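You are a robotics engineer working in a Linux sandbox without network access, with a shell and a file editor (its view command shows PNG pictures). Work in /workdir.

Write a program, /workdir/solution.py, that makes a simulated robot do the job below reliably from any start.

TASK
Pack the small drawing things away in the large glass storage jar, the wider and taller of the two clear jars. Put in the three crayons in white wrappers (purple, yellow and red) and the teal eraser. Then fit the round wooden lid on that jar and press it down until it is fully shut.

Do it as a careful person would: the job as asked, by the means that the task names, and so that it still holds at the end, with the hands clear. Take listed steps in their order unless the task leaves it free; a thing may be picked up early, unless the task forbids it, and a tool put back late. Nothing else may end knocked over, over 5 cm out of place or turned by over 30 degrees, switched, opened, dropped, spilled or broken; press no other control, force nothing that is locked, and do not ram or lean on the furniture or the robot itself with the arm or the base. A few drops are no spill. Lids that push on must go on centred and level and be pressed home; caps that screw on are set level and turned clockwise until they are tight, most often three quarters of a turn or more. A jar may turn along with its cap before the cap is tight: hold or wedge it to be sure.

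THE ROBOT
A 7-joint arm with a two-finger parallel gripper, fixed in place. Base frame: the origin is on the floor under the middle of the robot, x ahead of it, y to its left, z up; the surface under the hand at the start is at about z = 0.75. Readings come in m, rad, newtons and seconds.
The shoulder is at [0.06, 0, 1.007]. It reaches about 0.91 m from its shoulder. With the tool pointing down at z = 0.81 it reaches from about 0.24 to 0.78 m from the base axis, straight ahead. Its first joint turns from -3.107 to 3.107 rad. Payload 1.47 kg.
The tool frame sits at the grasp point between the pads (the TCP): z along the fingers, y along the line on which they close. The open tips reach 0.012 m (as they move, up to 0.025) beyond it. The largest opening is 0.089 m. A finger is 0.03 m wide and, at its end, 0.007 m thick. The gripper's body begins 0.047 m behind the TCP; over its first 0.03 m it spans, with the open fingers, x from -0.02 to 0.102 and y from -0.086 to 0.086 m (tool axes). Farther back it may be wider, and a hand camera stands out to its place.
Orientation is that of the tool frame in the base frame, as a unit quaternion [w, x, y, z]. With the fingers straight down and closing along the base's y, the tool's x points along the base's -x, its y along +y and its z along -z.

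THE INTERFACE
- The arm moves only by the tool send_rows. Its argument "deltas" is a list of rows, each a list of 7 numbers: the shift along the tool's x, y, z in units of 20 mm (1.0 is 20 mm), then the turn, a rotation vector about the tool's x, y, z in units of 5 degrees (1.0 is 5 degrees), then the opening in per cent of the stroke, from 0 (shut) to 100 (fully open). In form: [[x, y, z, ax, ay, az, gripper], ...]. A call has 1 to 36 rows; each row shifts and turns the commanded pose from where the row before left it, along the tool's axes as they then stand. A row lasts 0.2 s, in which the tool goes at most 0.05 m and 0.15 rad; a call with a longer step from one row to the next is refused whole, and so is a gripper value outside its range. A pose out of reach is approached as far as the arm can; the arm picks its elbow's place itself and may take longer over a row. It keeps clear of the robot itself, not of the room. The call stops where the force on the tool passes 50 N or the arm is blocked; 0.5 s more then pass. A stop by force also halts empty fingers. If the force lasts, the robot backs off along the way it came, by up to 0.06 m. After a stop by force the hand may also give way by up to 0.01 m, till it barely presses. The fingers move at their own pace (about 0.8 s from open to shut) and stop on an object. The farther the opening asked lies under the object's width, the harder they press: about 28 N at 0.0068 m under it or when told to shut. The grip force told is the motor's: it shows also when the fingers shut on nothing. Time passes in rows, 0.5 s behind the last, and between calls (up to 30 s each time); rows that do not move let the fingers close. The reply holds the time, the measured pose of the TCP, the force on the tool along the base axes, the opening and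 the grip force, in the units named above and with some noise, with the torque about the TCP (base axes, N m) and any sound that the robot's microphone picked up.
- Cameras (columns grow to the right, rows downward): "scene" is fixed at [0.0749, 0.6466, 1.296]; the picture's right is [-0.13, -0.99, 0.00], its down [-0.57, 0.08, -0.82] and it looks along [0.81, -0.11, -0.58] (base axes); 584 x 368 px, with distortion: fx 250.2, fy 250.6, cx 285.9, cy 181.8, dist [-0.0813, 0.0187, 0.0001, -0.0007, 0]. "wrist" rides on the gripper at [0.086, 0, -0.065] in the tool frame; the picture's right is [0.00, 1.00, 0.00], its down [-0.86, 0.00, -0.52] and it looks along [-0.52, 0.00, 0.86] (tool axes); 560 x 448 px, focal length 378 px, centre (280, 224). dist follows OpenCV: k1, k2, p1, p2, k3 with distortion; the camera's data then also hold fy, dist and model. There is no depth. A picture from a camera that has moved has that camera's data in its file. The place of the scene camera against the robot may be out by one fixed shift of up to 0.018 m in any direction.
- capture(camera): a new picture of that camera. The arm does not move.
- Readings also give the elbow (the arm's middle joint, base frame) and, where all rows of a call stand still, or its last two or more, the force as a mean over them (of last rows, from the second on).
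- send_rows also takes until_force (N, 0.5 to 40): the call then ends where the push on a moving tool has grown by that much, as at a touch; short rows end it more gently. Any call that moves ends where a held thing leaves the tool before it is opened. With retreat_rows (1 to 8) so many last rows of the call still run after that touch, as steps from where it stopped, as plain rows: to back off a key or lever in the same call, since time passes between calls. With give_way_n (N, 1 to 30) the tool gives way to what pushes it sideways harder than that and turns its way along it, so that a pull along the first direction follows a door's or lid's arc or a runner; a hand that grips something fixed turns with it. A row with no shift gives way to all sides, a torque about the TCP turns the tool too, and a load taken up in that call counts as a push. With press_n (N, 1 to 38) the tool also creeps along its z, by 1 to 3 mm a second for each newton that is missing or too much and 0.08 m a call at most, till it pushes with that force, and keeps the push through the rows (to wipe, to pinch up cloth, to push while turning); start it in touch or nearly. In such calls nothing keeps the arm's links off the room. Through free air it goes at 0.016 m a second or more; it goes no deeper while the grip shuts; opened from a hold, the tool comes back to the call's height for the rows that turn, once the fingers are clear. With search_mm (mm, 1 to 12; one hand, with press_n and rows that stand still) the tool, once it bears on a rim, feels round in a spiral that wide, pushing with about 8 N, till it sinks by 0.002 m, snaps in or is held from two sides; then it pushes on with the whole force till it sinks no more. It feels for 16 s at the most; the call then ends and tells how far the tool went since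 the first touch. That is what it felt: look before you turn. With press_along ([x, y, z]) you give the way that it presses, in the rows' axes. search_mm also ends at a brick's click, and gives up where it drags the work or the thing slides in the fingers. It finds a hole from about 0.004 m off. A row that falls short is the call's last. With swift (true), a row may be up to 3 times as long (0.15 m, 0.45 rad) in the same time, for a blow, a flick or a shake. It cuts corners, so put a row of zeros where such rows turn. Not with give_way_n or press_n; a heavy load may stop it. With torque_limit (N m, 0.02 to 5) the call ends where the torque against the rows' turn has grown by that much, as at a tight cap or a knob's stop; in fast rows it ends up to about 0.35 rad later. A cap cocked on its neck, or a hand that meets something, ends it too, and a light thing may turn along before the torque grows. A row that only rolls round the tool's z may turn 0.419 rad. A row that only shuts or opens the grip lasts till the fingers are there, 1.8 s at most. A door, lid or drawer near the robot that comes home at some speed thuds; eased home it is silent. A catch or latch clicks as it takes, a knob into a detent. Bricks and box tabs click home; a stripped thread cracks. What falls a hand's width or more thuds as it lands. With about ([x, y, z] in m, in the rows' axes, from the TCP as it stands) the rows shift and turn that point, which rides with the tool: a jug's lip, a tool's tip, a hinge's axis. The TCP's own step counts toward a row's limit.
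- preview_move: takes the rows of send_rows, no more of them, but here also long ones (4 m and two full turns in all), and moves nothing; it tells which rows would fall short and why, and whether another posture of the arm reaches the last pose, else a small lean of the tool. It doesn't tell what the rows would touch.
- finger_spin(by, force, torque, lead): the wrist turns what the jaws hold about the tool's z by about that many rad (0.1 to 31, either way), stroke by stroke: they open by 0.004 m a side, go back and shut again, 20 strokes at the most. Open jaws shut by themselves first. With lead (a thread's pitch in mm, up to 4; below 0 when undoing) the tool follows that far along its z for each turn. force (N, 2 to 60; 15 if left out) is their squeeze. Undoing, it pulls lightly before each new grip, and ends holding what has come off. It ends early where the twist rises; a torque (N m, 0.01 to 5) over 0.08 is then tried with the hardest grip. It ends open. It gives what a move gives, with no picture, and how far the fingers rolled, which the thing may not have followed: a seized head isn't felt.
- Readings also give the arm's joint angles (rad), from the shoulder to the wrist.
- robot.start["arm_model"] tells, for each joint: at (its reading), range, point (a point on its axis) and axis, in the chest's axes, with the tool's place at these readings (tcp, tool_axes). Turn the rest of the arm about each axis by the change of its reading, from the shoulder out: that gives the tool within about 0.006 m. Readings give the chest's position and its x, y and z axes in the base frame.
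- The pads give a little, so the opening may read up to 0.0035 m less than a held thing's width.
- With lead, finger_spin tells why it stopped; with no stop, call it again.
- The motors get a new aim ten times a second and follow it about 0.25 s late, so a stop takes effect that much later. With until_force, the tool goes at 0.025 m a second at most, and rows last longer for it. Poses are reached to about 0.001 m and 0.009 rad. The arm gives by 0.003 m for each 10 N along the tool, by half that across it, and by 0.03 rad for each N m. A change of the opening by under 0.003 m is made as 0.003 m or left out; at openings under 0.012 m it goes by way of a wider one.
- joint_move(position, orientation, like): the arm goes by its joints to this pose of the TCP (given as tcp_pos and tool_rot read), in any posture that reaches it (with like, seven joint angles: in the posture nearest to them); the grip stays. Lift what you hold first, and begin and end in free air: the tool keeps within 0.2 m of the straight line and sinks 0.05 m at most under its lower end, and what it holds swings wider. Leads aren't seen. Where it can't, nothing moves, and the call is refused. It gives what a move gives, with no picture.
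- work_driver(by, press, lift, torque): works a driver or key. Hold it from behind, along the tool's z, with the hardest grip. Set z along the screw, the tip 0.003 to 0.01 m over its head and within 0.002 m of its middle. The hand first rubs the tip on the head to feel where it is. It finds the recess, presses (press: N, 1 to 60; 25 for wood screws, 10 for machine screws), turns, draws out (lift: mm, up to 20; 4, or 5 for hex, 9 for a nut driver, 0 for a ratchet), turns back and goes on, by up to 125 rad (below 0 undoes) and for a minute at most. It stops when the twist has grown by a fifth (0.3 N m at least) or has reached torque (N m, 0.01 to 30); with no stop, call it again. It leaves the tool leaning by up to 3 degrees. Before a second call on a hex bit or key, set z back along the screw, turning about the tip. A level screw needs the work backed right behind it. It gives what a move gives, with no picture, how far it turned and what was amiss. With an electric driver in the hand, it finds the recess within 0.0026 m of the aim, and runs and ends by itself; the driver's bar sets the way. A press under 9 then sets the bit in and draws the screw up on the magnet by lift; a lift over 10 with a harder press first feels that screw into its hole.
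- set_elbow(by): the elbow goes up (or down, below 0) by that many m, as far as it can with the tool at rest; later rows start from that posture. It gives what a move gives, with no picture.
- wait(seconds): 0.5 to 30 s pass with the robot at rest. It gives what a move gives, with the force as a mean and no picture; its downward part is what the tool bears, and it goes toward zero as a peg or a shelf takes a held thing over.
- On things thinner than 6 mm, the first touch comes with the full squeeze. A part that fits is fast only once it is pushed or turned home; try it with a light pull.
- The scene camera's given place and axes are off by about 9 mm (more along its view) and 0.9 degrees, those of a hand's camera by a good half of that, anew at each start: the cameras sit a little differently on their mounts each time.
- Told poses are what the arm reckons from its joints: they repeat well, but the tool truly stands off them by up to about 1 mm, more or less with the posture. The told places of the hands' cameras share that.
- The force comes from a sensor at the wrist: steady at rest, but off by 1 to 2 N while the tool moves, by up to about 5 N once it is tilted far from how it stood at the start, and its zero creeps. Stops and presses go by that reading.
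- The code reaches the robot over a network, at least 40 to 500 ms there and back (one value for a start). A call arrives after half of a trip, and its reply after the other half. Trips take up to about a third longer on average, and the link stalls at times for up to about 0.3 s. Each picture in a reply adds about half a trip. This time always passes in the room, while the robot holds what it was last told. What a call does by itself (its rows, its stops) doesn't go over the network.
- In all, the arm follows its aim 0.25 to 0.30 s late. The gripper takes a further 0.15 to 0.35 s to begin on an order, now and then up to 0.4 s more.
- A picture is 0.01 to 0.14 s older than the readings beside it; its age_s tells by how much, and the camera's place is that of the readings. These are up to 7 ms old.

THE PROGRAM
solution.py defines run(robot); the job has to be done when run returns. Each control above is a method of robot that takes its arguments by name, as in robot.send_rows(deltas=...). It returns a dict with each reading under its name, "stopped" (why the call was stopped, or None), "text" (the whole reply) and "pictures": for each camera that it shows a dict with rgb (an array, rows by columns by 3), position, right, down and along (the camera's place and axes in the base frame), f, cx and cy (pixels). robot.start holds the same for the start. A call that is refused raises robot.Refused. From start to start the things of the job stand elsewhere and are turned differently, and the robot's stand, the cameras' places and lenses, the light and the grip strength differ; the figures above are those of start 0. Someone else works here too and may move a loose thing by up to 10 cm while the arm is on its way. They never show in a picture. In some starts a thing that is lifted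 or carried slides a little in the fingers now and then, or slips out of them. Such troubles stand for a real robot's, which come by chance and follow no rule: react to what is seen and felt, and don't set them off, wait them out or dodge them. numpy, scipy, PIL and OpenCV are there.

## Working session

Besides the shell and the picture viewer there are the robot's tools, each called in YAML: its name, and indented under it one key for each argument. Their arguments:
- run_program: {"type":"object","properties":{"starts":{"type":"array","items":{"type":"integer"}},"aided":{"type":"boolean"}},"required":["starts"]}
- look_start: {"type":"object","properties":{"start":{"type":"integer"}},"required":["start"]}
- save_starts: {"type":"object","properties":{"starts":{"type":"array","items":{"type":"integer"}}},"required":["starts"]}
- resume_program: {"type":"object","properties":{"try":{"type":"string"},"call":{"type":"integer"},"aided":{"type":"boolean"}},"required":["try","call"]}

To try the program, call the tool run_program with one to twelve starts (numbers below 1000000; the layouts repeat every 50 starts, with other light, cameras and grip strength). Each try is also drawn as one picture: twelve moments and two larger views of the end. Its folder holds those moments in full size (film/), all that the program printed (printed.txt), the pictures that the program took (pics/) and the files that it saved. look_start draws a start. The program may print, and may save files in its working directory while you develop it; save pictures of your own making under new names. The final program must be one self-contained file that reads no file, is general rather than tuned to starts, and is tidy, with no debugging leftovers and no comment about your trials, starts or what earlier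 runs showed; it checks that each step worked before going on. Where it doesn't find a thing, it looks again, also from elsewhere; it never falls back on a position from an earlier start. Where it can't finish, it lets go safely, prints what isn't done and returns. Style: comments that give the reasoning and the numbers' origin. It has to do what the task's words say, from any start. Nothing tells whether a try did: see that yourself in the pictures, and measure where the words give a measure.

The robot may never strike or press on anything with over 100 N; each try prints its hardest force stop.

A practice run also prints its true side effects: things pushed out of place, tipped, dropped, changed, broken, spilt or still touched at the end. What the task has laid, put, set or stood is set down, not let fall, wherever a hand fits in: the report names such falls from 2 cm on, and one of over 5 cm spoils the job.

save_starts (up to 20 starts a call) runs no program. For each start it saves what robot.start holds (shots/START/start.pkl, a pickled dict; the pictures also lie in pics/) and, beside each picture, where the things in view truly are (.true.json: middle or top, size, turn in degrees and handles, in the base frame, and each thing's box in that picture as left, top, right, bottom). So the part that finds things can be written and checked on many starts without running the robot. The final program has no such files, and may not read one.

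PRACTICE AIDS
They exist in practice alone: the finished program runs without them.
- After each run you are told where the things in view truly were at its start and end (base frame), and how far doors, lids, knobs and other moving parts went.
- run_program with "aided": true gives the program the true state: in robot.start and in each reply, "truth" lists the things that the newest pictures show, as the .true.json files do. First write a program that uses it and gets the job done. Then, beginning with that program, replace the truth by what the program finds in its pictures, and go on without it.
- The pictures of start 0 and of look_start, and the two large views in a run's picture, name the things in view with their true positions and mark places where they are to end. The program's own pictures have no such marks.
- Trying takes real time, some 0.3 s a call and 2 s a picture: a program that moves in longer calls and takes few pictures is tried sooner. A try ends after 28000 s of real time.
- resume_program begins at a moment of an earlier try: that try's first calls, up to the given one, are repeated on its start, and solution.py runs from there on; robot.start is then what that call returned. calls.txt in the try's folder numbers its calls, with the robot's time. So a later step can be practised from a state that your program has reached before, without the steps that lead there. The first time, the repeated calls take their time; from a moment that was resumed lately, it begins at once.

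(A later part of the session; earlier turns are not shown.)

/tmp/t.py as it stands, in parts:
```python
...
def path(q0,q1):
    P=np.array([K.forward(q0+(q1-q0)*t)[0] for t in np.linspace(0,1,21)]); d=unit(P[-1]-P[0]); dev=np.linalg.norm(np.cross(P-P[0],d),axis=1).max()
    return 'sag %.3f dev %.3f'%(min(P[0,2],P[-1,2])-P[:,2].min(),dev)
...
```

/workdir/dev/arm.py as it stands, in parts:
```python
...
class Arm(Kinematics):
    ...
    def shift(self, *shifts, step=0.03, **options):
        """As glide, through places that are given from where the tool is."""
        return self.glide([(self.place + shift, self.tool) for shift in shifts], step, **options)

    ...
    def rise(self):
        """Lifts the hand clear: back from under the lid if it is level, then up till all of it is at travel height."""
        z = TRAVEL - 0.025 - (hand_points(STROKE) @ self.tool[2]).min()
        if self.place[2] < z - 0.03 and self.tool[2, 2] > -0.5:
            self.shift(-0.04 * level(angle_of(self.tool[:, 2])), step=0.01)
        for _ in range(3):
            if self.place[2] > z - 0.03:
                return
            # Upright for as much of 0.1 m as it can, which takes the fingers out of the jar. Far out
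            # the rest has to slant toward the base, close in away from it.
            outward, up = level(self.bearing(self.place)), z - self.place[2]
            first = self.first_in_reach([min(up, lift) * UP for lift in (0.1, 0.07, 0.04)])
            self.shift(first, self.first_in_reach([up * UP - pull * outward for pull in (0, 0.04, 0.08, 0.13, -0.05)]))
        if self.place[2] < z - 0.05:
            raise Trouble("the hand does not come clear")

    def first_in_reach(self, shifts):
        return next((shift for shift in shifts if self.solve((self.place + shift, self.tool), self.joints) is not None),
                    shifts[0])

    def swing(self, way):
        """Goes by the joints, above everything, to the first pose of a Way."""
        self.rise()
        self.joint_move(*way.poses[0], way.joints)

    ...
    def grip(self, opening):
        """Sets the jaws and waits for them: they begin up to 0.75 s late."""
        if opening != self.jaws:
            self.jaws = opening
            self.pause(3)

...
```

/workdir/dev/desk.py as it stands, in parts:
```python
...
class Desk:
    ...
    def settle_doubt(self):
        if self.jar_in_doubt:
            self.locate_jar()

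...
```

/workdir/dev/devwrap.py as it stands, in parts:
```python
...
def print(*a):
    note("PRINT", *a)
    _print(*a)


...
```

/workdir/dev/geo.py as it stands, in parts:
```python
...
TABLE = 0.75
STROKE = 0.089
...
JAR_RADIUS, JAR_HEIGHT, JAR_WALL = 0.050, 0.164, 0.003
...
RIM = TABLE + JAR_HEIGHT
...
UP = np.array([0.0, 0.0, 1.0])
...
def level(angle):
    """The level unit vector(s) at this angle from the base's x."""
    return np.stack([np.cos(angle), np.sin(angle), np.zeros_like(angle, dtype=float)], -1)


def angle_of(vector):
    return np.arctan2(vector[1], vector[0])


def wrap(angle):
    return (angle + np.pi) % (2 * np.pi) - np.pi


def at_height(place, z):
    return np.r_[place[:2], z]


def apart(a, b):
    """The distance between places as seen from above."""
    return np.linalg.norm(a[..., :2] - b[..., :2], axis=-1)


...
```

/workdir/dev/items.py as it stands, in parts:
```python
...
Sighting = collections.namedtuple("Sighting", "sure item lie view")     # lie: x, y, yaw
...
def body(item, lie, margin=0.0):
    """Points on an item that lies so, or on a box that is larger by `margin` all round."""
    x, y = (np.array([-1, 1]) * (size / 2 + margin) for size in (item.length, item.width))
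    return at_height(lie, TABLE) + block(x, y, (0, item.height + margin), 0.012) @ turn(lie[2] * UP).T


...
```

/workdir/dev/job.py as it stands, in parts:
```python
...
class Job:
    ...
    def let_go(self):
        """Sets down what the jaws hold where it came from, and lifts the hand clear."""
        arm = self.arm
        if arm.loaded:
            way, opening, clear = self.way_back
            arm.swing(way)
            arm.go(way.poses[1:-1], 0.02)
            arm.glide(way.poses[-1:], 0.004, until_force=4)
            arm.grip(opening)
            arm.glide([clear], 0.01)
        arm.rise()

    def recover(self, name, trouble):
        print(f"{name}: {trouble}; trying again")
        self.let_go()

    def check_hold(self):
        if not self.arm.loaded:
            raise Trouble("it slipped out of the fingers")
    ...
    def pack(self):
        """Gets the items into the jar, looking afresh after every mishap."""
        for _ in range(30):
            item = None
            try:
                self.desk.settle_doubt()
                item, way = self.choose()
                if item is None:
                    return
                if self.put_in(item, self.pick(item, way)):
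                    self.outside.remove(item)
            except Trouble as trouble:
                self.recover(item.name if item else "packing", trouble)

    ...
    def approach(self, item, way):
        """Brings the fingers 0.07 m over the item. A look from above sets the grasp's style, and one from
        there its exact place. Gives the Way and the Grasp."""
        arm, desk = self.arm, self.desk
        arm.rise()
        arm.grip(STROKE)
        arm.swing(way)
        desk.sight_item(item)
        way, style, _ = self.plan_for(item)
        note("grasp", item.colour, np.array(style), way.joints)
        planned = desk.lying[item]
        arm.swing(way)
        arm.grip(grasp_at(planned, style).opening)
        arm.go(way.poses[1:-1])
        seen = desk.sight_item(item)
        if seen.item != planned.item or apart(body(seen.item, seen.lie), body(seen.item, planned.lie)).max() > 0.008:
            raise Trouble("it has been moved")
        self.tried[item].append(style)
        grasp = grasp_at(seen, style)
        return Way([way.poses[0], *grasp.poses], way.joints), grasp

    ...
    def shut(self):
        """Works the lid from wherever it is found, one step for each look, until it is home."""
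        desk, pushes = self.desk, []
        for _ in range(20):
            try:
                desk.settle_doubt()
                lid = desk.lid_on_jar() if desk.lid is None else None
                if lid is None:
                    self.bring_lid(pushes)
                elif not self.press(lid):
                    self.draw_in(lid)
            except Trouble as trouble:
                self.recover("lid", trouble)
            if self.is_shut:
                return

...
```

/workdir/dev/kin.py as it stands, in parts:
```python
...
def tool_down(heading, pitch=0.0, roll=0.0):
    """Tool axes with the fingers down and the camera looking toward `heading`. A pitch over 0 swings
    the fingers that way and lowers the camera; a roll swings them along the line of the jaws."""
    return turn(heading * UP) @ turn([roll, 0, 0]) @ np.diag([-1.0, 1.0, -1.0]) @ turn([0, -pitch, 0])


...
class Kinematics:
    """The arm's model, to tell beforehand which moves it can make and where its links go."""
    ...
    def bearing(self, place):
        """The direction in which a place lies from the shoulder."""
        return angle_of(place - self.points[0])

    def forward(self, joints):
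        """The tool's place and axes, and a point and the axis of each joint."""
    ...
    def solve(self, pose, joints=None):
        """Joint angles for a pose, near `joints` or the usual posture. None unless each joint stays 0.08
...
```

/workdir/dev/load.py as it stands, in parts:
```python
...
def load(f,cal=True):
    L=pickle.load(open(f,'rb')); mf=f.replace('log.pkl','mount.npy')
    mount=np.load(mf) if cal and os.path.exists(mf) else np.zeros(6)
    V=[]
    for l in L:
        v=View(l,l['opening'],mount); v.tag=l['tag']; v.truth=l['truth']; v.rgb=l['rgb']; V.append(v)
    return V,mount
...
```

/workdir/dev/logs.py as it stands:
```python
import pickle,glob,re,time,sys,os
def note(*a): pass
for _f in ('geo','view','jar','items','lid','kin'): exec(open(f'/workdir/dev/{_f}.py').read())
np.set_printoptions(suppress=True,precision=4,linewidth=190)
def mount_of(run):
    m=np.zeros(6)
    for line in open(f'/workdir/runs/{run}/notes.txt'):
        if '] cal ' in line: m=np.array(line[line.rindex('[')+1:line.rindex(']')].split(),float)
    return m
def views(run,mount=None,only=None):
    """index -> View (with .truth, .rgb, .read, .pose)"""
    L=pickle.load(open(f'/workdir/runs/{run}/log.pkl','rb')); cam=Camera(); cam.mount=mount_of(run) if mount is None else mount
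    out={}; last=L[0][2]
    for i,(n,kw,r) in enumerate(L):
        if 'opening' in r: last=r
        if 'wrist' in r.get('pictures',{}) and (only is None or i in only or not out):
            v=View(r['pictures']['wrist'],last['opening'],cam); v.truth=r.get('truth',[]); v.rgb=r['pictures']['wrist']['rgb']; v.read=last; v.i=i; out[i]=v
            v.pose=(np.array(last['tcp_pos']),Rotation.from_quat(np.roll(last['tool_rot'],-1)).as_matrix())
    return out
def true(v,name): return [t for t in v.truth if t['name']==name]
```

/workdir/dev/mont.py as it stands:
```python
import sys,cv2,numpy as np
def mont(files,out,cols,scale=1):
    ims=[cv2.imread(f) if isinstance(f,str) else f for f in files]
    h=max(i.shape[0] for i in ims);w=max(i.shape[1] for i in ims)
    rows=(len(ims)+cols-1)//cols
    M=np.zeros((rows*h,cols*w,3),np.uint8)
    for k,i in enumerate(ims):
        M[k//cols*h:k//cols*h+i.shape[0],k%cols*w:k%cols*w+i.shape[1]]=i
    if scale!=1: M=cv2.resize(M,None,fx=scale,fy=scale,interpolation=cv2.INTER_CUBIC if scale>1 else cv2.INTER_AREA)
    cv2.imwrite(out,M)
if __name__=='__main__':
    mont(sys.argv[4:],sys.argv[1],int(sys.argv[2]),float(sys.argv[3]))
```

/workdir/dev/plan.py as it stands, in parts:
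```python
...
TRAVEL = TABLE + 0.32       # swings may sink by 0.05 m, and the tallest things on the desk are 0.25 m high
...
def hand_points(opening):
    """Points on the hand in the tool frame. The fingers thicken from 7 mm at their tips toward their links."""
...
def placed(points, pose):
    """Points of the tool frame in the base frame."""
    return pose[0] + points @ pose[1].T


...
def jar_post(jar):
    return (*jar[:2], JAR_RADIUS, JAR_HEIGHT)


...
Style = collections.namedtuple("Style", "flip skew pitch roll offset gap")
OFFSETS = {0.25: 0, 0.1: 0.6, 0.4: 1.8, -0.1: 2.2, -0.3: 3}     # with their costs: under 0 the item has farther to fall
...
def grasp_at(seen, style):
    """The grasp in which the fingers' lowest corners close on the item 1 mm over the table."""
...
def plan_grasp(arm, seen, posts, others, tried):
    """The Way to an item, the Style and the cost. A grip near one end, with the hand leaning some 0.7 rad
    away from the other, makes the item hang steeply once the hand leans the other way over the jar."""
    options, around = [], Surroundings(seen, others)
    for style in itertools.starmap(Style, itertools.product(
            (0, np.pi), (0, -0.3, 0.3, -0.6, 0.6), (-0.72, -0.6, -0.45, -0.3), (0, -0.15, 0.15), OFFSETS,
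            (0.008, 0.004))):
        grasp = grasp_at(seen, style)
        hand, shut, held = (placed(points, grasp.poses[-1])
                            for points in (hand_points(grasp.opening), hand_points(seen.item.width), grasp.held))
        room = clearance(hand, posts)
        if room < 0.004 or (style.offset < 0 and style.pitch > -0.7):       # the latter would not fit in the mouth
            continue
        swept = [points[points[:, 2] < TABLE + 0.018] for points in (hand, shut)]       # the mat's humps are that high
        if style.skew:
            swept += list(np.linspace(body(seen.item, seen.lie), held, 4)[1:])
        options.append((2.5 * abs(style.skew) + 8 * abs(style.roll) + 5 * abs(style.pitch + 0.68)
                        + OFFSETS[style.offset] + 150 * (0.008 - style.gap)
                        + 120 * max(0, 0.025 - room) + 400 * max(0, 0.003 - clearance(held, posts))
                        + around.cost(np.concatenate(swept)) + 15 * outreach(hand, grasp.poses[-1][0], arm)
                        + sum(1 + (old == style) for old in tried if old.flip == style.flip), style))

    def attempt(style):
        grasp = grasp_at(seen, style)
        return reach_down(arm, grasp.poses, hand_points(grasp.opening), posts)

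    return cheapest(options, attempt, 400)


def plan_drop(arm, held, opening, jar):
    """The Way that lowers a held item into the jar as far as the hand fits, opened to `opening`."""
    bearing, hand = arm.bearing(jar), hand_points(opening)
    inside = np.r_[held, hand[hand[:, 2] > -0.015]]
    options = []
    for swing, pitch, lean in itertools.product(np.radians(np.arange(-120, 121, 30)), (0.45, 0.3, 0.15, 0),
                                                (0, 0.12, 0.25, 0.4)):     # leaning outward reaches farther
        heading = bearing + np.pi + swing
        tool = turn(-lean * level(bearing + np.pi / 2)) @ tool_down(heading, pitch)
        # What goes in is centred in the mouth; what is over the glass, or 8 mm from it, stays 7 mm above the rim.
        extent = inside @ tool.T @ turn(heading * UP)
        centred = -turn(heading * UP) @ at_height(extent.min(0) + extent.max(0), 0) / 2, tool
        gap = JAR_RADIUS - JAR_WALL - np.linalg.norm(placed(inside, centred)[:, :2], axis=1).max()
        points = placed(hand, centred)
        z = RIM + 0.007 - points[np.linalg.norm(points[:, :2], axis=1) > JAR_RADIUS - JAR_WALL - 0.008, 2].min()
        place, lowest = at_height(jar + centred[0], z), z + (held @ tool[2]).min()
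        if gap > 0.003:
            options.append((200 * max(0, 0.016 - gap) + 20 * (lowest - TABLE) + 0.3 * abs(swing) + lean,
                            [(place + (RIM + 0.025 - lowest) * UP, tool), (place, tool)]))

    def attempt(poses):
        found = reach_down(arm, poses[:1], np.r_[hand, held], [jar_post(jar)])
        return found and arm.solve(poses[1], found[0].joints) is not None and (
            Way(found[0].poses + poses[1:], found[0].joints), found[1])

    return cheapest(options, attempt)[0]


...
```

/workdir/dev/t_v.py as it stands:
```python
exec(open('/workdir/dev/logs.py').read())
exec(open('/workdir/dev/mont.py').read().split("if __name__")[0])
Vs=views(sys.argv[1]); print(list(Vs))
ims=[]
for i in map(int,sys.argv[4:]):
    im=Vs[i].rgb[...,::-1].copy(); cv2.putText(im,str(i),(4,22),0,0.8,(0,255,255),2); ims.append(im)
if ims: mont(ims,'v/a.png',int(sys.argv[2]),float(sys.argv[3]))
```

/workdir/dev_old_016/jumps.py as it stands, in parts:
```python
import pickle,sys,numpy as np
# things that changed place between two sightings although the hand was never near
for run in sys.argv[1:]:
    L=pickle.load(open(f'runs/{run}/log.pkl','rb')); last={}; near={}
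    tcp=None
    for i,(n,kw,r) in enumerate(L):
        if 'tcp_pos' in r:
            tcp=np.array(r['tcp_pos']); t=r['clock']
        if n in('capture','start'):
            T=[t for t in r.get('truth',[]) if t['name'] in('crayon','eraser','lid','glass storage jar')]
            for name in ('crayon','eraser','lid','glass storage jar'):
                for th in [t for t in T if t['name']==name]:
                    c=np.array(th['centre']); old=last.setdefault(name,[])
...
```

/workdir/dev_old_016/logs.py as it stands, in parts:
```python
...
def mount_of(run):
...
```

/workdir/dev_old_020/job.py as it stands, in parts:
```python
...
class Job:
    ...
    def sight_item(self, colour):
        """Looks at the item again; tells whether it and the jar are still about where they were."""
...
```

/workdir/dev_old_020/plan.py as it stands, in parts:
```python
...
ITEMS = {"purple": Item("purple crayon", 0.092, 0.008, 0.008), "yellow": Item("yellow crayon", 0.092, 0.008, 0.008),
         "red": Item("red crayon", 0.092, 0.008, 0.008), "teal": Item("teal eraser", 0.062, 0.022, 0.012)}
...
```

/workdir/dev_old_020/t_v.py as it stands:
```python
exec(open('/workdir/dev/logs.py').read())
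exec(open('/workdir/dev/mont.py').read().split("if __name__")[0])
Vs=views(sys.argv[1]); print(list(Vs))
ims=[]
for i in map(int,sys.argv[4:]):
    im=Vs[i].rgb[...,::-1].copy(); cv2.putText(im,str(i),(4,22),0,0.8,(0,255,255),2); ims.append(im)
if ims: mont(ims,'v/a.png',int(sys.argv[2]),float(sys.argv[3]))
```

```bash
cd /workdir; python3 dev/t_v.py 028_start4 3 1.0 3 105 110; ls runs/028_start4 runs/028_start4/film; sed -n 108,125p runs/028_start4/calls.txt | cut -c1-300; grep -n "grasp\|down\|grip\|PRINT" runs/028_start10/notes.txt | cut -c1-200 | head -50
```

```text
[0, 3, 6, 9, 12, 15, 18, 21, 26, 34, 37, 40, 45, 50, 58, 61, 64, 69, 72, 75, 78, 81, 86, 94, 97, 100, 105, 110]
runs/028_start4:
calls.txt
film
film.png
log.pkl
notes.txt
pics
printed.txt
solution.py

runs/028_start4/film:
00_0s.png
01_11s.png
02_33s.png
03_48s.png
04_64s.png
05_81s.png
06_100s.png
07_115s.png
08_151s.png
09_171s.png
10_214s.png
11_238s.png
108 219.6 s send_rows
109 221.4 s send_rows
110 221.5 s capture
111 223.1 s send_rows
112 224.1 s send_rows
113 225.0 s send_rows
114 228.5 s send_rows
115 230.6 s send_rows
116 232.0 s send_rows
117 233.7 s send_rows
118 234.7 s send_rows
119 235.6 s send_rows
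120 236.8 s send_rows
121 237.7 s send_rows
9:[19] plan plan_grasp 0.200
15:[22] plan plan_grasp 0.200
16:[22] grasp purple [ 3.1416  0.     -0.72    0.      0.25    0.008 ] [ 0.5142 -0.1038 -0.078   2.0136  0.7556  1.2414 -1.7152]
22:[29] down [-0.0001  0.     -0.0008] [0.1, 0.0, -0.3]
23:[30] grip 0.0081 23.400 [0.3, -0.2, -0.2]
29:[42] plan plan_grasp 3.409
30:[42] plan plan_grasp 1.400
35:[46] plan plan_grasp 1.400
36:[46] grasp red [ 0.     0.    -0.72   0.     0.25   0.008] [ 1.2264  0.1628  0.0269  1.7307  0.7621  1.0799 -1.5067]
41:[54] down [-0.0007 -0.0003 -0.0004] [0.0, -0.2, 0.0]
42:[55] grip 0.0081 23.600 [0.1, 0.3, -0.1]
48:[67] plan plan_grasp 3.409
49:[67] plan plan_grasp 0.280
53:[71] plan plan_grasp 0.280
54:[71] grasp teal [ 0.     0.    -0.72   0.     0.25   0.008] [ 1.672   0.6169 -0.088   1.0714 -0.6737  1.3714  1.5188]
58:[78] down [ 0.0005  0.0003 -0.0003] [0.2, -0.1, 0.0]
59:[79] grip 0.0220 24.100 [0.4, 0.1, 0.1]
65:[91] plan plan_grasp 3.334
68:[95] plan plan_grasp 3.408
69:[95] grasp yellow [ 3.1416  0.6    -0.6    -0.15    0.25    0.008 ] [ 1.3563  0.5455 -0.0489  1.1155 -0.5888  1.5443  1.9501]
72:[103] down [0.0005 0.0004 0.0004] [0.0, -0.1, -0.2]
73:[104] grip 0.0000 18.000 [-0.8, 0.1, 3.9]
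74:[104] PRINT yellow crayon: the fingers missed it; trying again
76:[106] plan plan_grasp 3.772
79:[110] plan plan_grasp 3.022
80:[110] grasp yellow [ 3.1416  0.6    -0.72    0.      0.25    0.008 ] [ 1.3969  0.5752 -0.063   1.1075 -0.6808  1.5577  1.7243]
83:[117] down [-0.0001  0.0004 -0.0004] [0.2, -0.1, 0.1]
84:[118] grip 0.0000 17.900 [-0.2, 0.2, 7.3]
85:[118] PRINT yellow crayon: the fingers missed it; trying again
87:[120] plan plan_grasp 4.201
90:[124] plan plan_grasp 3.480
91:[124] grasp yellow [ 3.1416  0.     -0.72   -0.15    0.25    0.008 ] [ 1.3973  0.7244 -0.0965  0.8865 -0.6685  1.5654  1.8468]
94:[131] down [-0.      0.0005 -0.    ] [0.0, -0.1, -0.4]
95:[132] grip 0.0081 24.000 [0.1, -0.2, -0.4]
110:[167] grip 0.0256 24.400 [-0.2, -0.5, -0.4]
128:[204] PRINT done: all four things are in the jar, and it is shut
```

View /workdir/v/a.png

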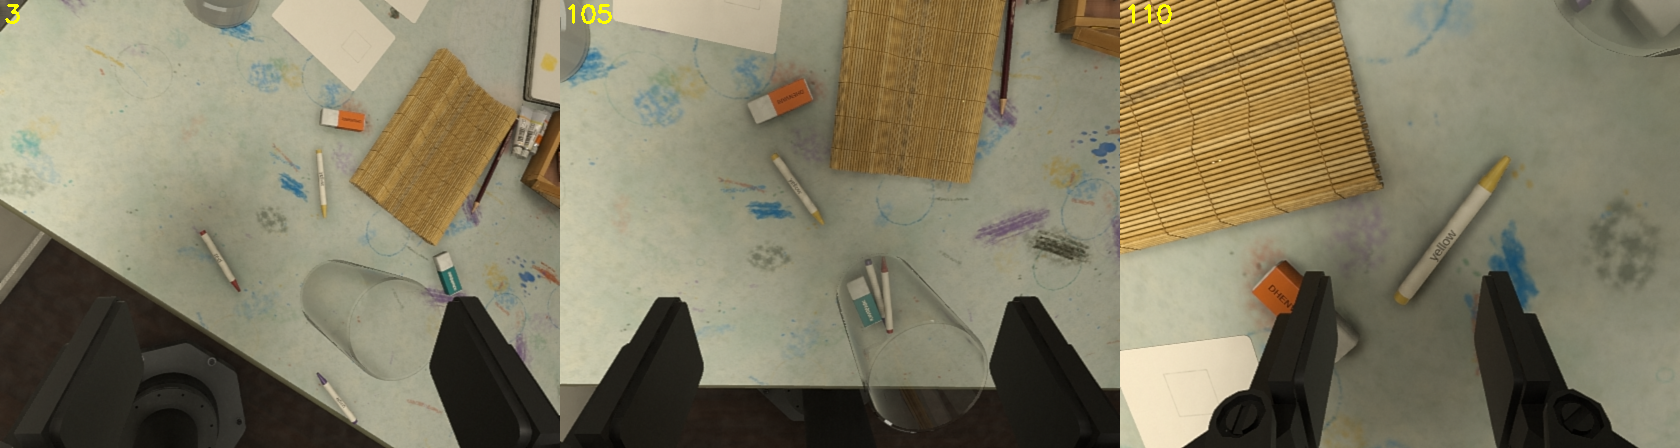

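```bash
cd /workdir; cat dev/t_plan2.py | head -60; cat > dev/t_fit.py <<'EOF'
import sys; sys.path.insert(0,'/workdir/dev')
from logs import *
exec(open('/workdir/dev/plan.py').read())
for item in (ITEMS[0],ITEMS[3],ITEMS[3]._replace(width=0.012,height=0.022)):
  print(item)
  for pitch in (-0.72,-0.6,-0.45,-0.3,-0.15,0):
    row=[]
    for off in (0.4,0.25,0.1,-0.1,-0.3):
        g=grasp_at(Sighting(1,item,np.zeros(3),None),Style(0,0,pitch,0,off,0.008))
        held=g.held; hand=hand_points(item.width+0.012); inside=np.r_[held,hand[hand[:,2]>-0.015]]
        best=None
        for dp in (0.75,0.6,0.45,0.3,0.15,0):
            tool=tool_down(0,dp); extent=inside@tool.T
            c=-at_height(extent.min(0)+extent.max(0),0)/2,tool
            gap=JAR_RADIUS-JAR_WALL-np.linalg.norm(placed(inside,c)[:,:2],axis=1).max()
            p=placed(hand,c); z=RIM+0.007-p[np.linalg.norm(p[:,:2],axis=1)>JAR_RADIUS-JAR_WALL-0.008,2].min()
            h=z+held@tool[2]
            cost=200*max(0,0.016-gap)+20*(h.min()-TABLE)
            if gap>0.003 and (best is None or cost<best[0]): best=(cost,dp,gap*1000,(h.min()-TABLE)*1000,(h.max()-RIM)*1000)
        row.append('%4.1f dp%.2f g%2.0f lo%3.0f top%3.0f'%best if best else '-'*27)
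    print('%5.2f'%pitch,' | '.join(row))
EOF
python3 dev/t_fit.py
```

```text
import sys; sys.argv=['',0,0]
exec(open('/workdir/dev/t_plan.py').read())
for s,i in ((28,0),(29,1),(4,1)):
    T=truth(s); J=np.array([t for t in T if t['name']=='glass storage jar'][0]['centre'])
    t=[t for t in T if t['name']=='crayon'][i]; d=level(np.radians(t['yaw'])); c=np.array(t['centre'])
    print(s,J,c,t['yaw'],'jar in item frame',(J-c)@d,np.cross(d,J-c)[2], 'bearing',np.degrees(np.arctan2(c[1],c[0]-.06)))
s=28; st=pickle.load(open(f'shots/{s}/start.pkl','rb')); K=Kinematics(st); T=truth(s)
J=np.array([t for t in T if t['name']=='glass storage jar'][0]['centre']); t=[t for t in T if t['name']=='crayon'][0]
posts=[(*J[:2],0.05,0.164)]
def cheapest(options,attempt):
    print(len(options))
    for o in sorted(options,key=lambda o:o[0])[:25]:
        tool,place=o[1],o[2]
        q=K.solve(place,tool); qh=K.solve(np.r_[place[:2],TRAVEL],tool)
        print('%.1f'%o[0],o[5],'pitch %.0f'%np.degrees(np.arcsin(tool[2,0])),None if q is None else np.round(q,1),None if qh is None else np.round(qh,1))
plan_grasp(K,ITEMS['purple'],np.r_[t['centre'][:2],np.radians(t['yaw'])],posts,[])
Item(colour='purple', name='purple crayon', length=0.092, width=0.008, height=0.008)
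-0.72  1.3 dp0.30 g18 lo 66 top-15 |  1.6 dp0.15 g14 lo 63 top-26 |  2.4 dp0.15 g12 lo 80 top -9 |  4.0 dp0.75 g13 lo167 top 95 |  4.5 dp0.75 g12 lo185 top113
-0.60  1.6 dp0.30 g15 lo 72 top-15 |  1.8 dp0.30 g15 lo 83 top -4 |  2.8 dp0.15 g10 lo 84 top-11 |  4.5 dp0.75 g10 lo167 top 95 |  5.2 dp0.75 g 9 lo185 top113
-0.45  2.1 dp0.45 g15 lo 94 top  7 |  2.7 dp0.45 g13 lo105 top 18 |  3.3 dp0.30 g 9 lo101 top  5 |  5.2 dp0.75 g 7 lo169 top 93 |  6.1 dp0.75 g 4 lo186 top111
-0.30  2.5 dp0.60 g15 lo116 top 29 |  3.4 dp0.45 g10 lo111 top 16 |  4.0 dp0.30 g 7 lo107 top  2 |  5.8 dp0.75 g 4 lo171 top 91 | ---------------------------
-0.15  3.0 dp0.75 g15 lo138 top 51 |  3.8 dp0.60 g10 lo134 top 38 |  4.4 dp0.45 g 7 lo127 top 22 | --------------------------- | ---------------------------
 0.00  4.0 dp0.75 g10 lo146 top 51 |  4.2 dp0.75 g10 lo156 top 60 |  5.0 dp0.60 g 6 lo149 top 44 | --------------------------- | ---------------------------
Item(colour='teal', name='teal eraser', length=0.062, width=0.022, height=0.012)
-0.72  2.3 dp0.15 g12 lo 79 top-30 |  2.2 dp0.00 g13 lo 85 top-29 |  3.1 dp0.00 g10 lo 92 top-22 |  4.8 dp0.45 g 6 lo137 top 34 |  5.4 dp0.45 g 4 lo150 top 48
-0.60  2.6 dp0.15 g11 lo 83 top-30 |  2.4 dp0.00 g13 lo 90 top-29 |  3.1 dp0.00 g10 lo 95 top-24 |  5.2 dp0.45 g 4 lo140 top 36 |  5.9 dp0.60 g 4 lo170 top 68
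-0.45  2.7 dp0.30 g12 lo 99 top-14 |  2.5 dp0.00 g13 lo 96 top-30 |  3.3 dp0.00 g10 lo100 top-26 |  5.7 dp0.60 g 3 lo160 top 56 |  6.4 dp0.75 g 3 lo192 top 90
-0.30  3.0 dp0.30 g12 lo106 top-13 |  2.7 dp0.00 g13 lo102 top-32 |  3.4 dp0.00 g 9 lo105 top-29 |  6.2 dp0.75 g 3 lo182 top 78 | ---------------------------
-0.15  3.3 dp0.30 g11 lo113 top-13 |  2.8 dp0.00 g13 lo109 top-34 |  3.6 dp0.00 g 9 lo110 top-33 | --------------------------- | ---------------------------
 0.00  3.5 dp0.45 g12 lo135 top  8 |  2.9 dp0.00 g13 lo116 top-36 |  3.8 dp0.00 g 9 lo116 top-36 | --------------------------- | ---------------------------
Item(colour='teal', name='teal eraser', length=0.062, width=0.012, height=0.022)
-0.72  1.8 dp0.30 g17 lo 89 top-10 |  1.5 dp0.00 g16 lo 76 top-31 |  1.7 dp0.00 g16 lo 82 top-25 |  3.3 dp0.00 g 9 lo100 top -6 |  4.7 dp0.45 g 7 lo148 top 49
-0.60  1.9 dp0.30 g16 lo 93 top -9 |  1.8 dp0.15 g16 lo 90 top-16 |  2.2 dp0.00 g15 lo 95 top-15 |  3.6 dp0.00 g 8 lo102 top -8 |  5.1 dp0.45 g 5 lo148 top 49
-0.45  2.3 dp0.30 g15 lo 99 top -7 |  2.2 dp0.00 g14 lo 86 top-31 |  2.5 dp0.00 g14 lo100 top-17 |  4.7 dp0.00 g 7 lo145 top 27 |  5.7 dp0.75 g 7 lo192 top 93
-0.30  2.4 dp0.45 g16 lo121 top 15 |  2.3 dp0.00 g14 lo 93 top-32 |  2.6 dp0.00 g14 lo105 top-19 |  5.0 dp0.00 g 6 lo148 top 23 |  6.3 dp0.75 g 4 lo192 top 93
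-0.15  2.7 dp0.30 g13 lo112 top -5 |  2.4 dp0.00 g14 lo 99 top-34 |  2.7 dp0.00 g13 lo111 top-22 |  5.2 dp0.00 g 5 lo152 top 19 | ---------------------------
 0.00  2.8 dp0.15 g12 lo107 top-26 |  2.2 dp0.00 g15 lo106 top-36 |  3.0 dp0.00 g12 lo116 top-26 |  5.3 dp0.00 g 5 lo155 top 13 | ---------------------------
```

```bash
cd /workdir; cat > /tmp/a.py <<'EOF'
import sys; sys.path.insert(0,'/workdir/dev')
from logs import *
exec(open('/workdir/dev/plan.py').read())
L=pickle.load(open('/workdir/runs/028_start4/log.pkl','rb')); K=Kinematics(L[0][2])
for i in range(106,len(L)):
    n,kw,r=L[i]
    if 'tcp_pos' not in r: continue
    p=np.array(r['tcp_pos']);T=Rotation.from_quat(np.roll(r['tool_rot'],-1)).as_matrix();q=np.array(r['joint angles'])
    d=np.array(kw.get('deltas',[[0]*7]))
    print(i,n,len(d),(T@d[:,:3].sum(0))*0.02,p,q,r['opening'],r['wrist_force'],(r['stopped'] or '')[:100], 'fk',K.forward(q)[0]-p)
    if i in(115,116,117):
        out=level(K.bearing(p)); z=TRAVEL-0.025-(hand_points(STROKE)@T[2]).min()
        print('  z',z,[None if (s:=K.solve((p+l*UP,T),q)) is None else round(s[3],2) for l in (0,0.02,0.04,0.07,0.1)],[None if (s:=K.solve((p+(z-p[2])*UP-l*out,T),q)) is None else round(s[3],2) for l in (0,0.04,0.08,0.13,0.2)])
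print(L[117][2]['text'])
EOF
python3 /tmp/a.py
```

```text
106 joint_move 1 [0. 0. 0.] [0.3218 0.5549 1.0703] [ 1.295  0.644 -0.061  0.864 -0.288  1.716  2.281] 0.0887 [-0.2, -0.5, 0.0]  fk [-0.0007  0.0003 -0.0003]
107 send_rows 3 [0. 0. 0.] [0.3219 0.5549 1.0702] [ 1.293  0.644 -0.061  0.864 -0.288  1.716  2.281] 0.0456 [-0.2, -0.5, 0.0]  fk [ 0.0003 -0.0002 -0.0002]
108 send_rows 8 [ 0.0333  0.0723 -0.2197] [0.3547 0.6265 0.8504] [ 1.265  1.075 -0.065  0.745 -0.269  1.414  2.354] 0.0456 [-0.1, -0.3, 0.1]  fk [-0.0002  0.0001  0.0001]
109 send_rows 1 [0. 0. 0.] [0.3547 0.6265 0.8505] [ 1.265  1.075 -0.065  0.745 -0.269  1.414  2.354] 0.0456 [-0.1, -0.3, 0.2]  fk [-0.0002  0.0001 -0.    ]
111 send_rows 1 [0.0011 0.0014 0.    ] [0.3552 0.6272 0.8498] [ 1.264  1.094 -0.066  0.71  -0.265  1.431  2.358] 0.0456 [0.1, 0.0, 0.4]  fk [-0.0002  0.0007  0.0008]
112 send_rows 1 [0.0005 0.0007 0.0007] [0.356  0.6286 0.8512] [ 1.264  1.1   -0.066  0.698 -0.267  1.435  2.347] 0.0456 [0.1, -0.8, 0.5]  fk [-0.0004  0.0002  0.0001]
113 send_rows 1 [-0.0003 -0.0007 -0.0007] [0.3556 0.6274 0.8498] [ 1.264  1.098 -0.066  0.705 -0.265  1.433  2.356] 0.0456 [0.1, -0.4, 0.3]  fk [-0.0006  0.0006 -0.    ]
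114 send_rows 14 [ 0.0002  0.0005 -0.0693] [0.3556 0.6289 0.7815] [ 1.264  1.159 -0.07   0.787 -0.269  1.293  2.388] 0.0456 [-0.2, -0.6, 1.6]  fk [-0.0002  0.0001  0.0002]
115 send_rows 3 [0. 0. 0.] [0.3569 0.6294 0.7852] [ 1.264  1.155 -0.072  0.785 -0.272  1.293  2.388] 0.0 [-0.4, -1.7, 7.3]  fk [0.0004 0.0005 0.0004]
  z 1.0686296087565628 [np.float64(0.79), np.float64(0.77), np.float64(0.75), np.float64(0.68), None] [None, None, np.float64(0.85), np.float64(1.26), np.float64(1.62)]
116 send_rows 11 [-0.0335 -0.0713  0.2838] [0.356  0.6292 0.8345] [ 1.267  1.112 -0.075  0.726 -0.264  1.398  2.356] 0.0 [-0.3, -0.3, 0.3] stopped in row 3: the held thing left the tool; the commanded pose is now the measured one fk [ 0.0006 -0.0006 -0.0005]
  z 1.0684776838359218 [np.float64(0.72), np.float64(0.68), None, None, None] [None, None, np.float64(0.85), np.float64(1.26), np.float64(1.62)]
117 send_rows 10 [-0.0343 -0.0732  0.2338] [0.355  0.6276 0.9096] [ 1.269  1.183 -0.106  0.384 -0.23   1.651  2.279] 0.0 [-0.1, -0.1, 0.3]  fk [0.0001 0.0001 0.0006]
  z 1.0686180180504912 [None, None, None, None, None] [None, None, np.float64(0.88), np.float64(1.28), np.float64(1.63)]
118 send_rows 8 [-0.034  -0.0724  0.159 ] [0.3552 0.6265 0.9137] [ 1.269  1.173 -0.108  0.393 -0.229  1.655  2.278] 0.0 [0.5, -0.7, 0.2]  fk [ 0.0001 -0.0006 -0.0004]
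119 send_rows 8 [-0.0342 -0.0723  0.1549] [0.354  0.6253 0.9192] [ 1.271  1.162 -0.11   0.394 -0.229  1.662  2.276] 0.0 [0.3, -0.4, 0.2]  fk [ 0.0005 -0.      0.0011]
120 send_rows 8 [-0.0344 -0.074   0.1486] [0.3529 0.6234 0.9361] [ 1.271  1.155 -0.11   0.36  -0.227  1.693  2.267] 0.0 [-0.4, -0.5, 0.2]  fk [-0.0003  0.0005  0.0005]
121 send_rows 7 [-0.0338 -0.0725  0.1325] [0.3528 0.6223 0.9398] [ 1.271  1.15  -0.11   0.36  -0.227  1.7    2.265] 0.0 [0.3, -0.3, 0.2]  fk [-0.0006  0.0002 -0.0002]
clock: 233.7
tcp_pos: [0.355, 0.6276, 0.9096]
tool_rot: [0.008, 0.849, -0.5, 0.167]
wrist_force: [-0.1, -0.1, 0.3]
ft_torque: [0.03, -0.01, 0.01]
opening: 0.0
grasp_force: 21.5
joint angles: [1.269, 1.183, -0.106, 0.384, -0.23, 1.651, 2.279]
elbow: [0.152, 0.276, 1.0692]
out of reach, approached as far as the arm can: row 4 (row 4: the arm is stretched; short by 0.025 m and 0.0 rad)
joints allow a turn about the tool's z of: [0.873, -5.411]
chest position: [0.0001, 0.0, 1.007]
chest axes: [[1.0, 0.0, 0.0], [0.0, 1.0, 0.0], [0.0, 0.0, 1.0]]
```

```bash
cd /workdir; cp -r dev dev_old_028; python3 - <<'EOF'
import re
def sub(f,a,b):
    s=open(f).read(); assert s.count(a)==1,(f,a,s.count(a)); open(f,'w').write(s.replace(a,b))
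sub('dev/plan.py','(0, np.pi), (0, -0.3, 0.3, -0.6, 0.6), (-0.72, -0.6, -0.45, -0.3), (0, -0.15, 0.15), OFFSETS,','(0, np.pi), (0, -0.3, 0.3), (-0.72, -0.6, -0.45, -0.3, -0.15), (0, -0.15, 0.15), OFFSETS,')
sub('dev/plan.py','(0.45, 0.3, 0.15, 0),','(0.6, 0.45, 0.3, 0.15, 0),')
sub('dev/arm.py','''            first = self.first_in_reach([min(up, lift) * UP for lift in (0.1, 0.07, 0.04)])
            self.shift(first, self.first_in_reach([up * UP - pull * outward for pull in (0, 0.04, 0.08, 0.13, -0.05)]))
''','''            self.shift(self.first_in_reach([min(up, lift) * UP for lift in (0.1, 0.07, 0.04, 0.02, 0)]),
                       self.first_in_reach([up * UP - pull * outward for pull in (0, 0.04, 0.08, -0.05, 0.13, 0.2)]))
''')
sub('dev/arm.py','''        return next((shift for shift in shifts if self.solve((self.place + shift, self.tool), self.joints) is not None),
                    shifts[0])
''','''        """The first of these shifts that the arm can make, or else the last."""
        possible = (shift for shift in shifts if self.solve((self.place + shift, self.tool), self.joints) is not None)
        return next(possible, shifts[-1])
''')
sub('dev/job.py','''    def recover(self, name, trouble):
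        print(f"{name}: {trouble}; trying again")
        self.let_go()

''','')
sub('dev/job.py','''            try:
                self.desk.settle_doubt()
                item, way''','''            try:
                self.let_go()
                self.desk.settle_doubt()
                item, way''')
sub('dev/job.py','''self.recover(item.name if item else "packing", trouble)''','''print(f"{item.name if item else 'packing'}: {trouble}; trying again")''')
sub('dev/job.py','''            try:
                desk.settle_doubt()
                lid =''','''            try:
                self.let_go()
                desk.settle_doubt()
                lid =''')
sub('dev/job.py','''self.recover("lid", trouble)''','''print(f"lid: {trouble}; trying again")''')
sub('dev/job.py','''        arm.rise()
        arm.grip(STROKE)
        arm.swing(way)
        desk.sight_item(item)''','''        arm.grip(STROKE)
        arm.swing(way)
        desk.sight_item(item)''')
EOF
sed -i 's/(0.75,0.6,0.45,0.3,0.15,0)/(0.6,0.45,0.3,0.15,0)/' dev/t_fit.py; python3 dev/t_fit.py; sed -n 1,30p dev/t_plan.py; nproc
```

```text
Item(colour='purple', name='purple crayon', length=0.092, width=0.008, height=0.008)
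-0.72  1.3 dp0.30 g18 lo 66 top-15 |  1.6 dp0.15 g14 lo 63 top-26 |  2.4 dp0.15 g12 lo 80 top -9 |  4.1 dp0.60 g10 lo146 top 73 |  4.8 dp0.60 g 8 lo163 top 90
-0.60  1.6 dp0.30 g15 lo 72 top-15 |  1.8 dp0.30 g15 lo 83 top -4 |  2.8 dp0.15 g10 lo 84 top-11 |  4.7 dp0.60 g 7 lo147 top 71 |  5.5 dp0.60 g 5 lo164 top 89
-0.45  2.1 dp0.45 g15 lo 94 top  7 |  2.7 dp0.45 g13 lo105 top 18 |  3.3 dp0.30 g 9 lo101 top  5 |  5.3 dp0.60 g 4 lo149 top 69 | ---------------------------
-0.30  2.5 dp0.60 g15 lo116 top 29 |  3.4 dp0.45 g10 lo111 top 16 |  4.0 dp0.30 g 7 lo107 top  2 | --------------------------- | ---------------------------
-0.15  3.6 dp0.60 g10 lo124 top 29 |  3.8 dp0.60 g10 lo134 top 38 |  4.4 dp0.45 g 7 lo127 top 22 | --------------------------- | ---------------------------
 0.00  4.6 dp0.60 g 7 lo134 top 28 |  4.7 dp0.60 g 7 lo142 top 36 |  5.0 dp0.60 g 6 lo149 top 44 | --------------------------- | ---------------------------
Item(colour='teal', name='teal eraser', length=0.062, width=0.022, height=0.012)
-0.72  2.3 dp0.15 g12 lo 79 top-30 |  2.2 dp0.00 g13 lo 85 top-29 |  3.1 dp0.00 g10 lo 92 top-22 |  4.8 dp0.45 g 6 lo137 top 34 |  5.4 dp0.45 g 4 lo150 top 48
-0.60  2.6 dp0.15 g11 lo 83 top-30 |  2.4 dp0.00 g13 lo 90 top-29 |  3.1 dp0.00 g10 lo 95 top-24 |  5.2 dp0.45 g 4 lo140 top 36 |  5.9 dp0.60 g 4 lo170 top 68
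-0.45  2.7 dp0.30 g12 lo 99 top-14 |  2.5 dp0.00 g13 lo 96 top-30 |  3.3 dp0.00 g10 lo100 top-26 |  5.7 dp0.60 g 3 lo160 top 56 | ---------------------------
-0.30  3.0 dp0.30 g12 lo106 top-13 |  2.7 dp0.00 g13 lo102 top-32 |  3.4 dp0.00 g 9 lo105 top-29 | --------------------------- | ---------------------------
-0.15  3.3 dp0.30 g11 lo113 top-13 |  2.8 dp0.00 g13 lo109 top-34 |  3.6 dp0.00 g 9 lo110 top-33 | --------------------------- | ---------------------------
 0.00  3.5 dp0.45 g12 lo135 top  8 |  2.9 dp0.00 g13 lo116 top-36 |  3.8 dp0.00 g 9 lo116 top-36 | --------------------------- | ---------------------------
Item(colour='teal', name='teal eraser', length=0.062, width=0.012, height=0.022)
-0.72  1.8 dp0.30 g17 lo 89 top-10 |  1.5 dp0.00 g16 lo 76 top-31 |  1.7 dp0.00 g16 lo 82 top-25 |  3.3 dp0.00 g 9 lo100 top -6 |  4.7 dp0.45 g 7 lo148 top 49
-0.60  1.9 dp0.30 g16 lo 93 top -9 |  1.8 dp0.15 g16 lo 90 top-16 |  2.2 dp0.00 g15 lo 95 top-15 |  3.6 dp0.00 g 8 lo102 top -8 |  5.1 dp0.45 g 5 lo148 top 49
-0.45  2.3 dp0.30 g15 lo 99 top -7 |  2.2 dp0.00 g14 lo 86 top-31 |  2.5 dp0.00 g14 lo100 top-17 |  4.7 dp0.00 g 7 lo145 top 27 |  5.7 dp0.60 g 4 lo170 top 71
-0.30  2.4 dp0.45 g16 lo121 top 15 |  2.3 dp0.00 g14 lo 93 top-32 |  2.6 dp0.00 g14 lo105 top-19 |  5.0 dp0.00 g 6 lo148 top 23 | ---------------------------
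-0.15  2.7 dp0.30 g13 lo112 top -5 |  2.4 dp0.00 g14 lo 99 top-34 |  2.7 dp0.00 g13 lo111 top-22 |  5.2 dp0.00 g 5 lo152 top 19 | ---------------------------
 0.00  2.8 dp0.15 g12 lo107 top-26 |  2.2 dp0.00 g15 lo106 top-36 |  3.0 dp0.00 g12 lo116 top-26 |  5.3 dp0.00 g 5 lo155 top 13 | ---------------------------
exec(open('/workdir/dev/load.py').read())
for _f in ('kin','plan'): exec(open(f'/workdir/dev/{_f}.py').read())
import json
def truth(s):
    th={}
    for c in ['scene','wrist']:
        for t in json.load(open(f'shots/{s}/pics/000_{c}.true.json'))['things']:
            th[(t['name'],tuple(t.get('centre',[0,0,0])))]=t
    return list(th.values())
def chain(t):
    c=np.array(t['centre']); L,W,H=t['size']; d=level(np.radians(t['yaw']))
    return [(*(c+x*d)[:2],W/2,H) for x in np.linspace(-L/2+W/2,L/2-W/2,12)]
for s in range(int(sys.argv[1]),int(sys.argv[2])):
    st=pickle.load(open(f'shots/{s}/start.pkl','rb')); K=Kinematics(st); T=truth(s)
    J=np.array([t for t in T if t['name']=='glass storage jar'][0]['centre']); J[2]=TABLE
    its=[t for t in T if t['name']=='crayon']+[t for t in T if t['name']=='eraser'][:1]
    out=[]; t0=time.time()
    for i,(t,col) in enumerate(zip(its,('purple','yellow','red','teal'))):
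        pose=np.r_[t['centre'][:2],np.radians(t['yaw'])]
        b,c=plan_grasp(K,ITEMS[col],pose,[(*J[:2],0.05,0.164)],[p for u in its[i+1:] for p in chain(u)])
        if b is None: out.append('NONE r=%.2f'%np.hypot(*pose[:2])); continue
        r,o=b; d,c2=plan_drop(K,ITEMS[col],o[4],J)
        inc=lambda R:np.degrees(np.arcsin(R[2,0]))
        out.append('%.1f p%.0f sk%.1f r%.0f/%s'%(c,inc(r.tool),o[5][1],np.degrees(r.tool[2,1]),'NONE' if d is None else '%.1f p%.0f z%.3f'%(c2,inc(d[0].tool),d[0].place[2])))
    print(s,'%.2f'%np.hypot(*J[:2]),' | '.join(out),'%.1fs'%(time.time()-t0))
2
```

```bash
cd /workdir; cat > dev/t_plan3.py <<'EOF'
import sys,json; sys.path.insert(0,'/workdir/dev')
from logs import *
exec(open('/workdir/dev/plan.py').read())
class Surroundings:
    def __init__(s,*a): pass
    def cost(s,p): return 0
def truth(s):
    th={}
    for c in ['scene','wrist']:
        for t in json.load(open(f'/workdir/shots/{s}/pics/000_{c}.true.json'))['things']:
            th[(t['name'],tuple(t.get('centre',[0,0,0])))]=t
    return list(th.values())
rng=np.random.default_rng(int(sys.argv[1]))
for s in range(int(sys.argv[1]),int(sys.argv[2])):
    st=pickle.load(open(f'/workdir/shots/{s}/start.pkl','rb')); K=Kinematics(st); T=truth(s)
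    J=np.array([t for t in T if t['name']=='glass storage jar'][0]['centre']); J[2]=TABLE
    its=[t for t in T if t['name']=='crayon']+[t for t in T if t['name']=='eraser'][:1]
    out=[]
    for t,item in zip(its,ITEMS):
      for k in range(int(sys.argv[3])):
        lie=np.r_[t['centre'][:2],np.radians(t['yaw'])]
        while k:
            l=lie+np.r_[rng.uniform(0.06,0.1)*level(rng.uniform(0,7))[:2],rng.uniform(-0.6,0.6)]
            if apart(body(item,l),J).min()>JAR_RADIUS+0.005: lie=l; break
        seen=Sighting(1,item,lie,None)
        tag='%d %s k%d r%.2f dj%.3f rad%3.0f toj%3.0f'%(s,item.colour,k,np.hypot(*lie[:2]),apart(lie,J),np.degrees(abs(wrap(2*(lie[2]-K.bearing(np.r_[lie[:2],0])))/2)),np.degrees(abs(wrap(2*(lie[2]-angle_of(J[:2]-lie[:2])))/2)))
        try: way,style,cost=plan_grasp(K,seen,[jar_post(J)],[],[])
        except Trouble: print(tag,'NONE',flush=True); continue
        try: w=plan_drop(K,grasp_at(seen,style).held,item.width+0.012,J); d='%.2f'%np.arcsin(-w.poses[-1][1][2,0])
        except Trouble: d='NODROP'
        print(tag,'cost %.1f'%cost,np.array(style),d,flush=True)
EOF
(python3 dev/t_plan3.py 0 20 4 > /tmp/p1.txt &  python3 dev/t_plan3.py 20 40 4 > /tmp/p2.txt; wait) ; cat /tmp/p1.txt /tmp/p2.txt | wc -l; cat /tmp/p1.txt /tmp/p2.txt | awk '/NONE|NODROP/ || ($0~/cost/ && substr($0,index($0,"cost")+5,4)+0>3.5)'
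```

```text
624
2 purple k1 r0.60 dj0.107 rad 12 toj 59 cost 3.7 [ 0.     0.    -0.45   0.     0.25   0.008] 0.45
4 yellow k0 r0.71 dj0.154 rad 22 toj  1 cost 4.4 [ 0.     0.    -0.15   0.     0.1    0.008] 0.45
4 teal k1 r0.71 dj0.139 rad 27 toj 46 cost 3.6 [ 0.     0.    -0.15   0.     0.25   0.008] -0.00
6 red k2 r0.67 dj0.074 rad 23 toj 75 NONE
10 yellow k0 r0.72 dj0.161 rad 53 toj 29 cost 3.6 [ 0.     0.    -0.15   0.     0.1    0.008] 0.45
10 yellow k2 r0.78 dj0.135 rad 33 toj 27 cost 6.0 [ 0.    -0.3   -0.15   0.15   0.1    0.008] 0.45
10 yellow k3 r0.81 dj0.158 rad 51 toj  1 cost 6.6 [ 0.     0.    -0.15   0.15   0.25   0.008] 0.60
12 teal k2 r0.60 dj0.087 rad 13 toj 73 cost 7.8 [ 0.     0.3   -0.6   -0.15   0.25   0.008] -0.00
13 teal k0 r0.46 dj0.199 rad  4 toj 18 cost 3.6 [ 3.1416 -0.3    -0.3     0.      0.25    0.008 ] -0.00
15 purple k3 r0.57 dj0.072 rad 68 toj 72 cost 5.3 [ 3.1416  0.     -0.72   -0.15    0.25    0.004 ] 0.15
18 teal k1 r0.60 dj0.089 rad 47 toj 21 cost 5.4 [ 0.     0.3   -0.72   0.15   0.25   0.008] -0.00
18 teal k3 r0.62 dj0.112 rad 13 toj 15 cost 6.6 [ 0.     0.3   -0.6   -0.15   0.25   0.008] -0.00
22 yellow k2 r0.74 dj0.070 rad 11 toj 77 NONE
22 yellow k3 r0.78 dj0.109 rad 44 toj 19 NONE
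26 teal k2 r0.65 dj0.085 rad 14 toj 52 NONE
28 purple k0 r0.49 dj0.093 rad  4 toj 47 cost 5.3 [ 0.     0.3   -0.6    0.     0.25   0.008] 0.30
29 yellow k3 r0.52 dj0.065 rad  7 toj 67 NONE
30 purple k2 r0.56 dj0.077 rad 82 toj 87 cost 5.7 [ 0.     0.    -0.72  -0.15   0.4    0.004] 0.15
31 teal k1 r0.57 dj0.076 rad 24 toj 84 cost 8.8 [ 0.     0.    -0.72   0.15   0.4    0.004] 0.15
39 purple k0 r0.47 dj0.185 rad  6 toj 15 cost 3.6 [ 3.1416  0.3    -0.6    -0.15    0.25    0.008 ] 0.30
```

```bash
cd /workdir; cat dev/jumps.py; ls runs | tr '\n' ' '; python3 dev/jumps.py $(ls runs | grep -E '^0(1[5-9]|2)') 2>&1 | cut -c1-200 | grep -v '^0[0-9]*_start[0-9]*$' | head -70
```

```text
import pickle,sys,glob,numpy as np
# things on the table that jumped by over 3 cm between two calls
for f in sorted(glob.glob('/workdir/runs/*/log.pkl')):
    if len(sys.argv)>1 and not any(a in f for a in sys.argv[1:]): continue
    L=pickle.load(open(f,'rb')); known={}; out=[]; tcp=None; n_t=0
    for i,e in enumerate(L):
        r=e if isinstance(e,dict) else e[-1]
        if not isinstance(r,dict): continue
        if 'tcp_pos' in r: tcp=np.array(r['tcp_pos'])
        T=[t for t in r.get('truth',[]) if t['name'] in('crayon','eraser','lid','glass storage jar')]
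        n_t+=len(T)
        for t in T:
            c=np.array(t['centre']); old=known.setdefault(t['name'],[])
            if (0.74<c[2]<0.766 or t['name'].startswith('glass')):
                d=[np.linalg.norm(c-o) for o in old]
                if not d or min(d)>0.012:
                    gone=[o for o in old if 0.03<np.linalg.norm(c-o)<0.105 and not any(np.linalg.norm(np.array(u['centre'])-o)<0.012 for u in T)]
                    injar=any(np.linalg.norm((c-j)[:2])<0.05 for j in known.get('glass storage jar',[])) and not t['name'].startswith('glass')
                    if gone and i>12 and not injar and t['name']!='lid': out.append("%d %s %.0fmm hand %.0fmm"%(i,t['name'],1000*np.linalg.norm(c-gone[0]),1000*np.linalg.norm(tcp-gone[0])))
                    old.append(c)
    print(f.split('/')[-2],len(L),n_t>0,out)
003_start6 004_start6 005_start6 006_start6 007_start6 008_start6 009_start6 011_start23 012_start0 013_start1 013_start10 013_start11 013_start12 013_start13 013_start2 013_start3 013_start4 013_start5 013_start7 013_start8 013_start9 014_start0 015_start0 016_start14 016_start15 016_start16 016_start17 016_start18 016_start19 016_start20 016_start21 017_start6 018_start6 019_start6 020_start20 021_start0 021_start15 022_start15 023_start1 023_start19 023_start2 023_start20 023_start3 023_start5 024_start2 025_start1 025_start19 025_start2 025_start21 025_start25 025_start3 026_start17 026_start22 026_start23 026_start31 026_start32 026_start35 026_start39 026_start65 027_start35 028_start10 028_start11 028_start35 028_start39 028_start4 028_start7 028_start8 028_start9 015_start0 164 True []
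016_start14 313 True []
016_start15 265 True []
016_start16 207 True ['46 crayon 59mm hand 63mm', '47 crayon 81mm hand 40mm']
016_start17 286 True ['66 crayon 61mm hand 86mm', '67 crayon 74mm hand 69mm']
016_start18 185 True ['24 crayon 78mm hand 62mm', '25 crayon 92mm hand 38mm']
016_start19 238 True []
016_start20 396 True ['226 eraser 71mm hand 60mm']
016_start21 381 True []
017_start6 178 True []
018_start6 262 True []
019_start6 70 True []
020_start20 30 True []
021_start0 171 True []
021_start15 191 True []
022_start15 14 True []
023_start1 364 True ['24 crayon 100mm hand 38mm']
023_start19 231 True ['24 crayon 93mm hand 37mm', '128 eraser 42mm hand 41mm', '129 eraser 58mm hand 41mm', '145 eraser 71mm hand 66mm', '158 eraser 101mm hand 76mm']
023_start2 955 True []
023_start20 173 True []
023_start3 126 True ['48 crayon 82mm hand 31mm']
023_start5 165 True []
024_start2 66 True []
025_start1 194 True []
025_start19 207 True []
025_start2 180 True []
025_start21 202 True ['112 eraser 75mm hand 31mm']
025_start25 259 True ['28 crayon 67mm hand 38mm']
025_start3 188 True []
026_start17 190 True ['100 eraser 80mm hand 31mm']
026_start22 201 True []
026_start23 188 True ['100 eraser 64mm hand 31mm']
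026_start31 175 True []
026_start32 255 True []
026_start35 369 True []
026_start39 245 True ['28 crayon 74mm hand 36mm']
026_start65 174 True []
027_start35 13 False []
028_start10 204 True []
028_start11 187 True ['76 crayon 72mm hand 38mm']
028_start35 180 True []
028_start39 186 True []
028_start4 122 True []
028_start7 204 True ['28 crayon 90mm hand 39mm']
028_start8 188 True []
028_start9 214 True ['28 crayon 100mm hand 37mm']
```

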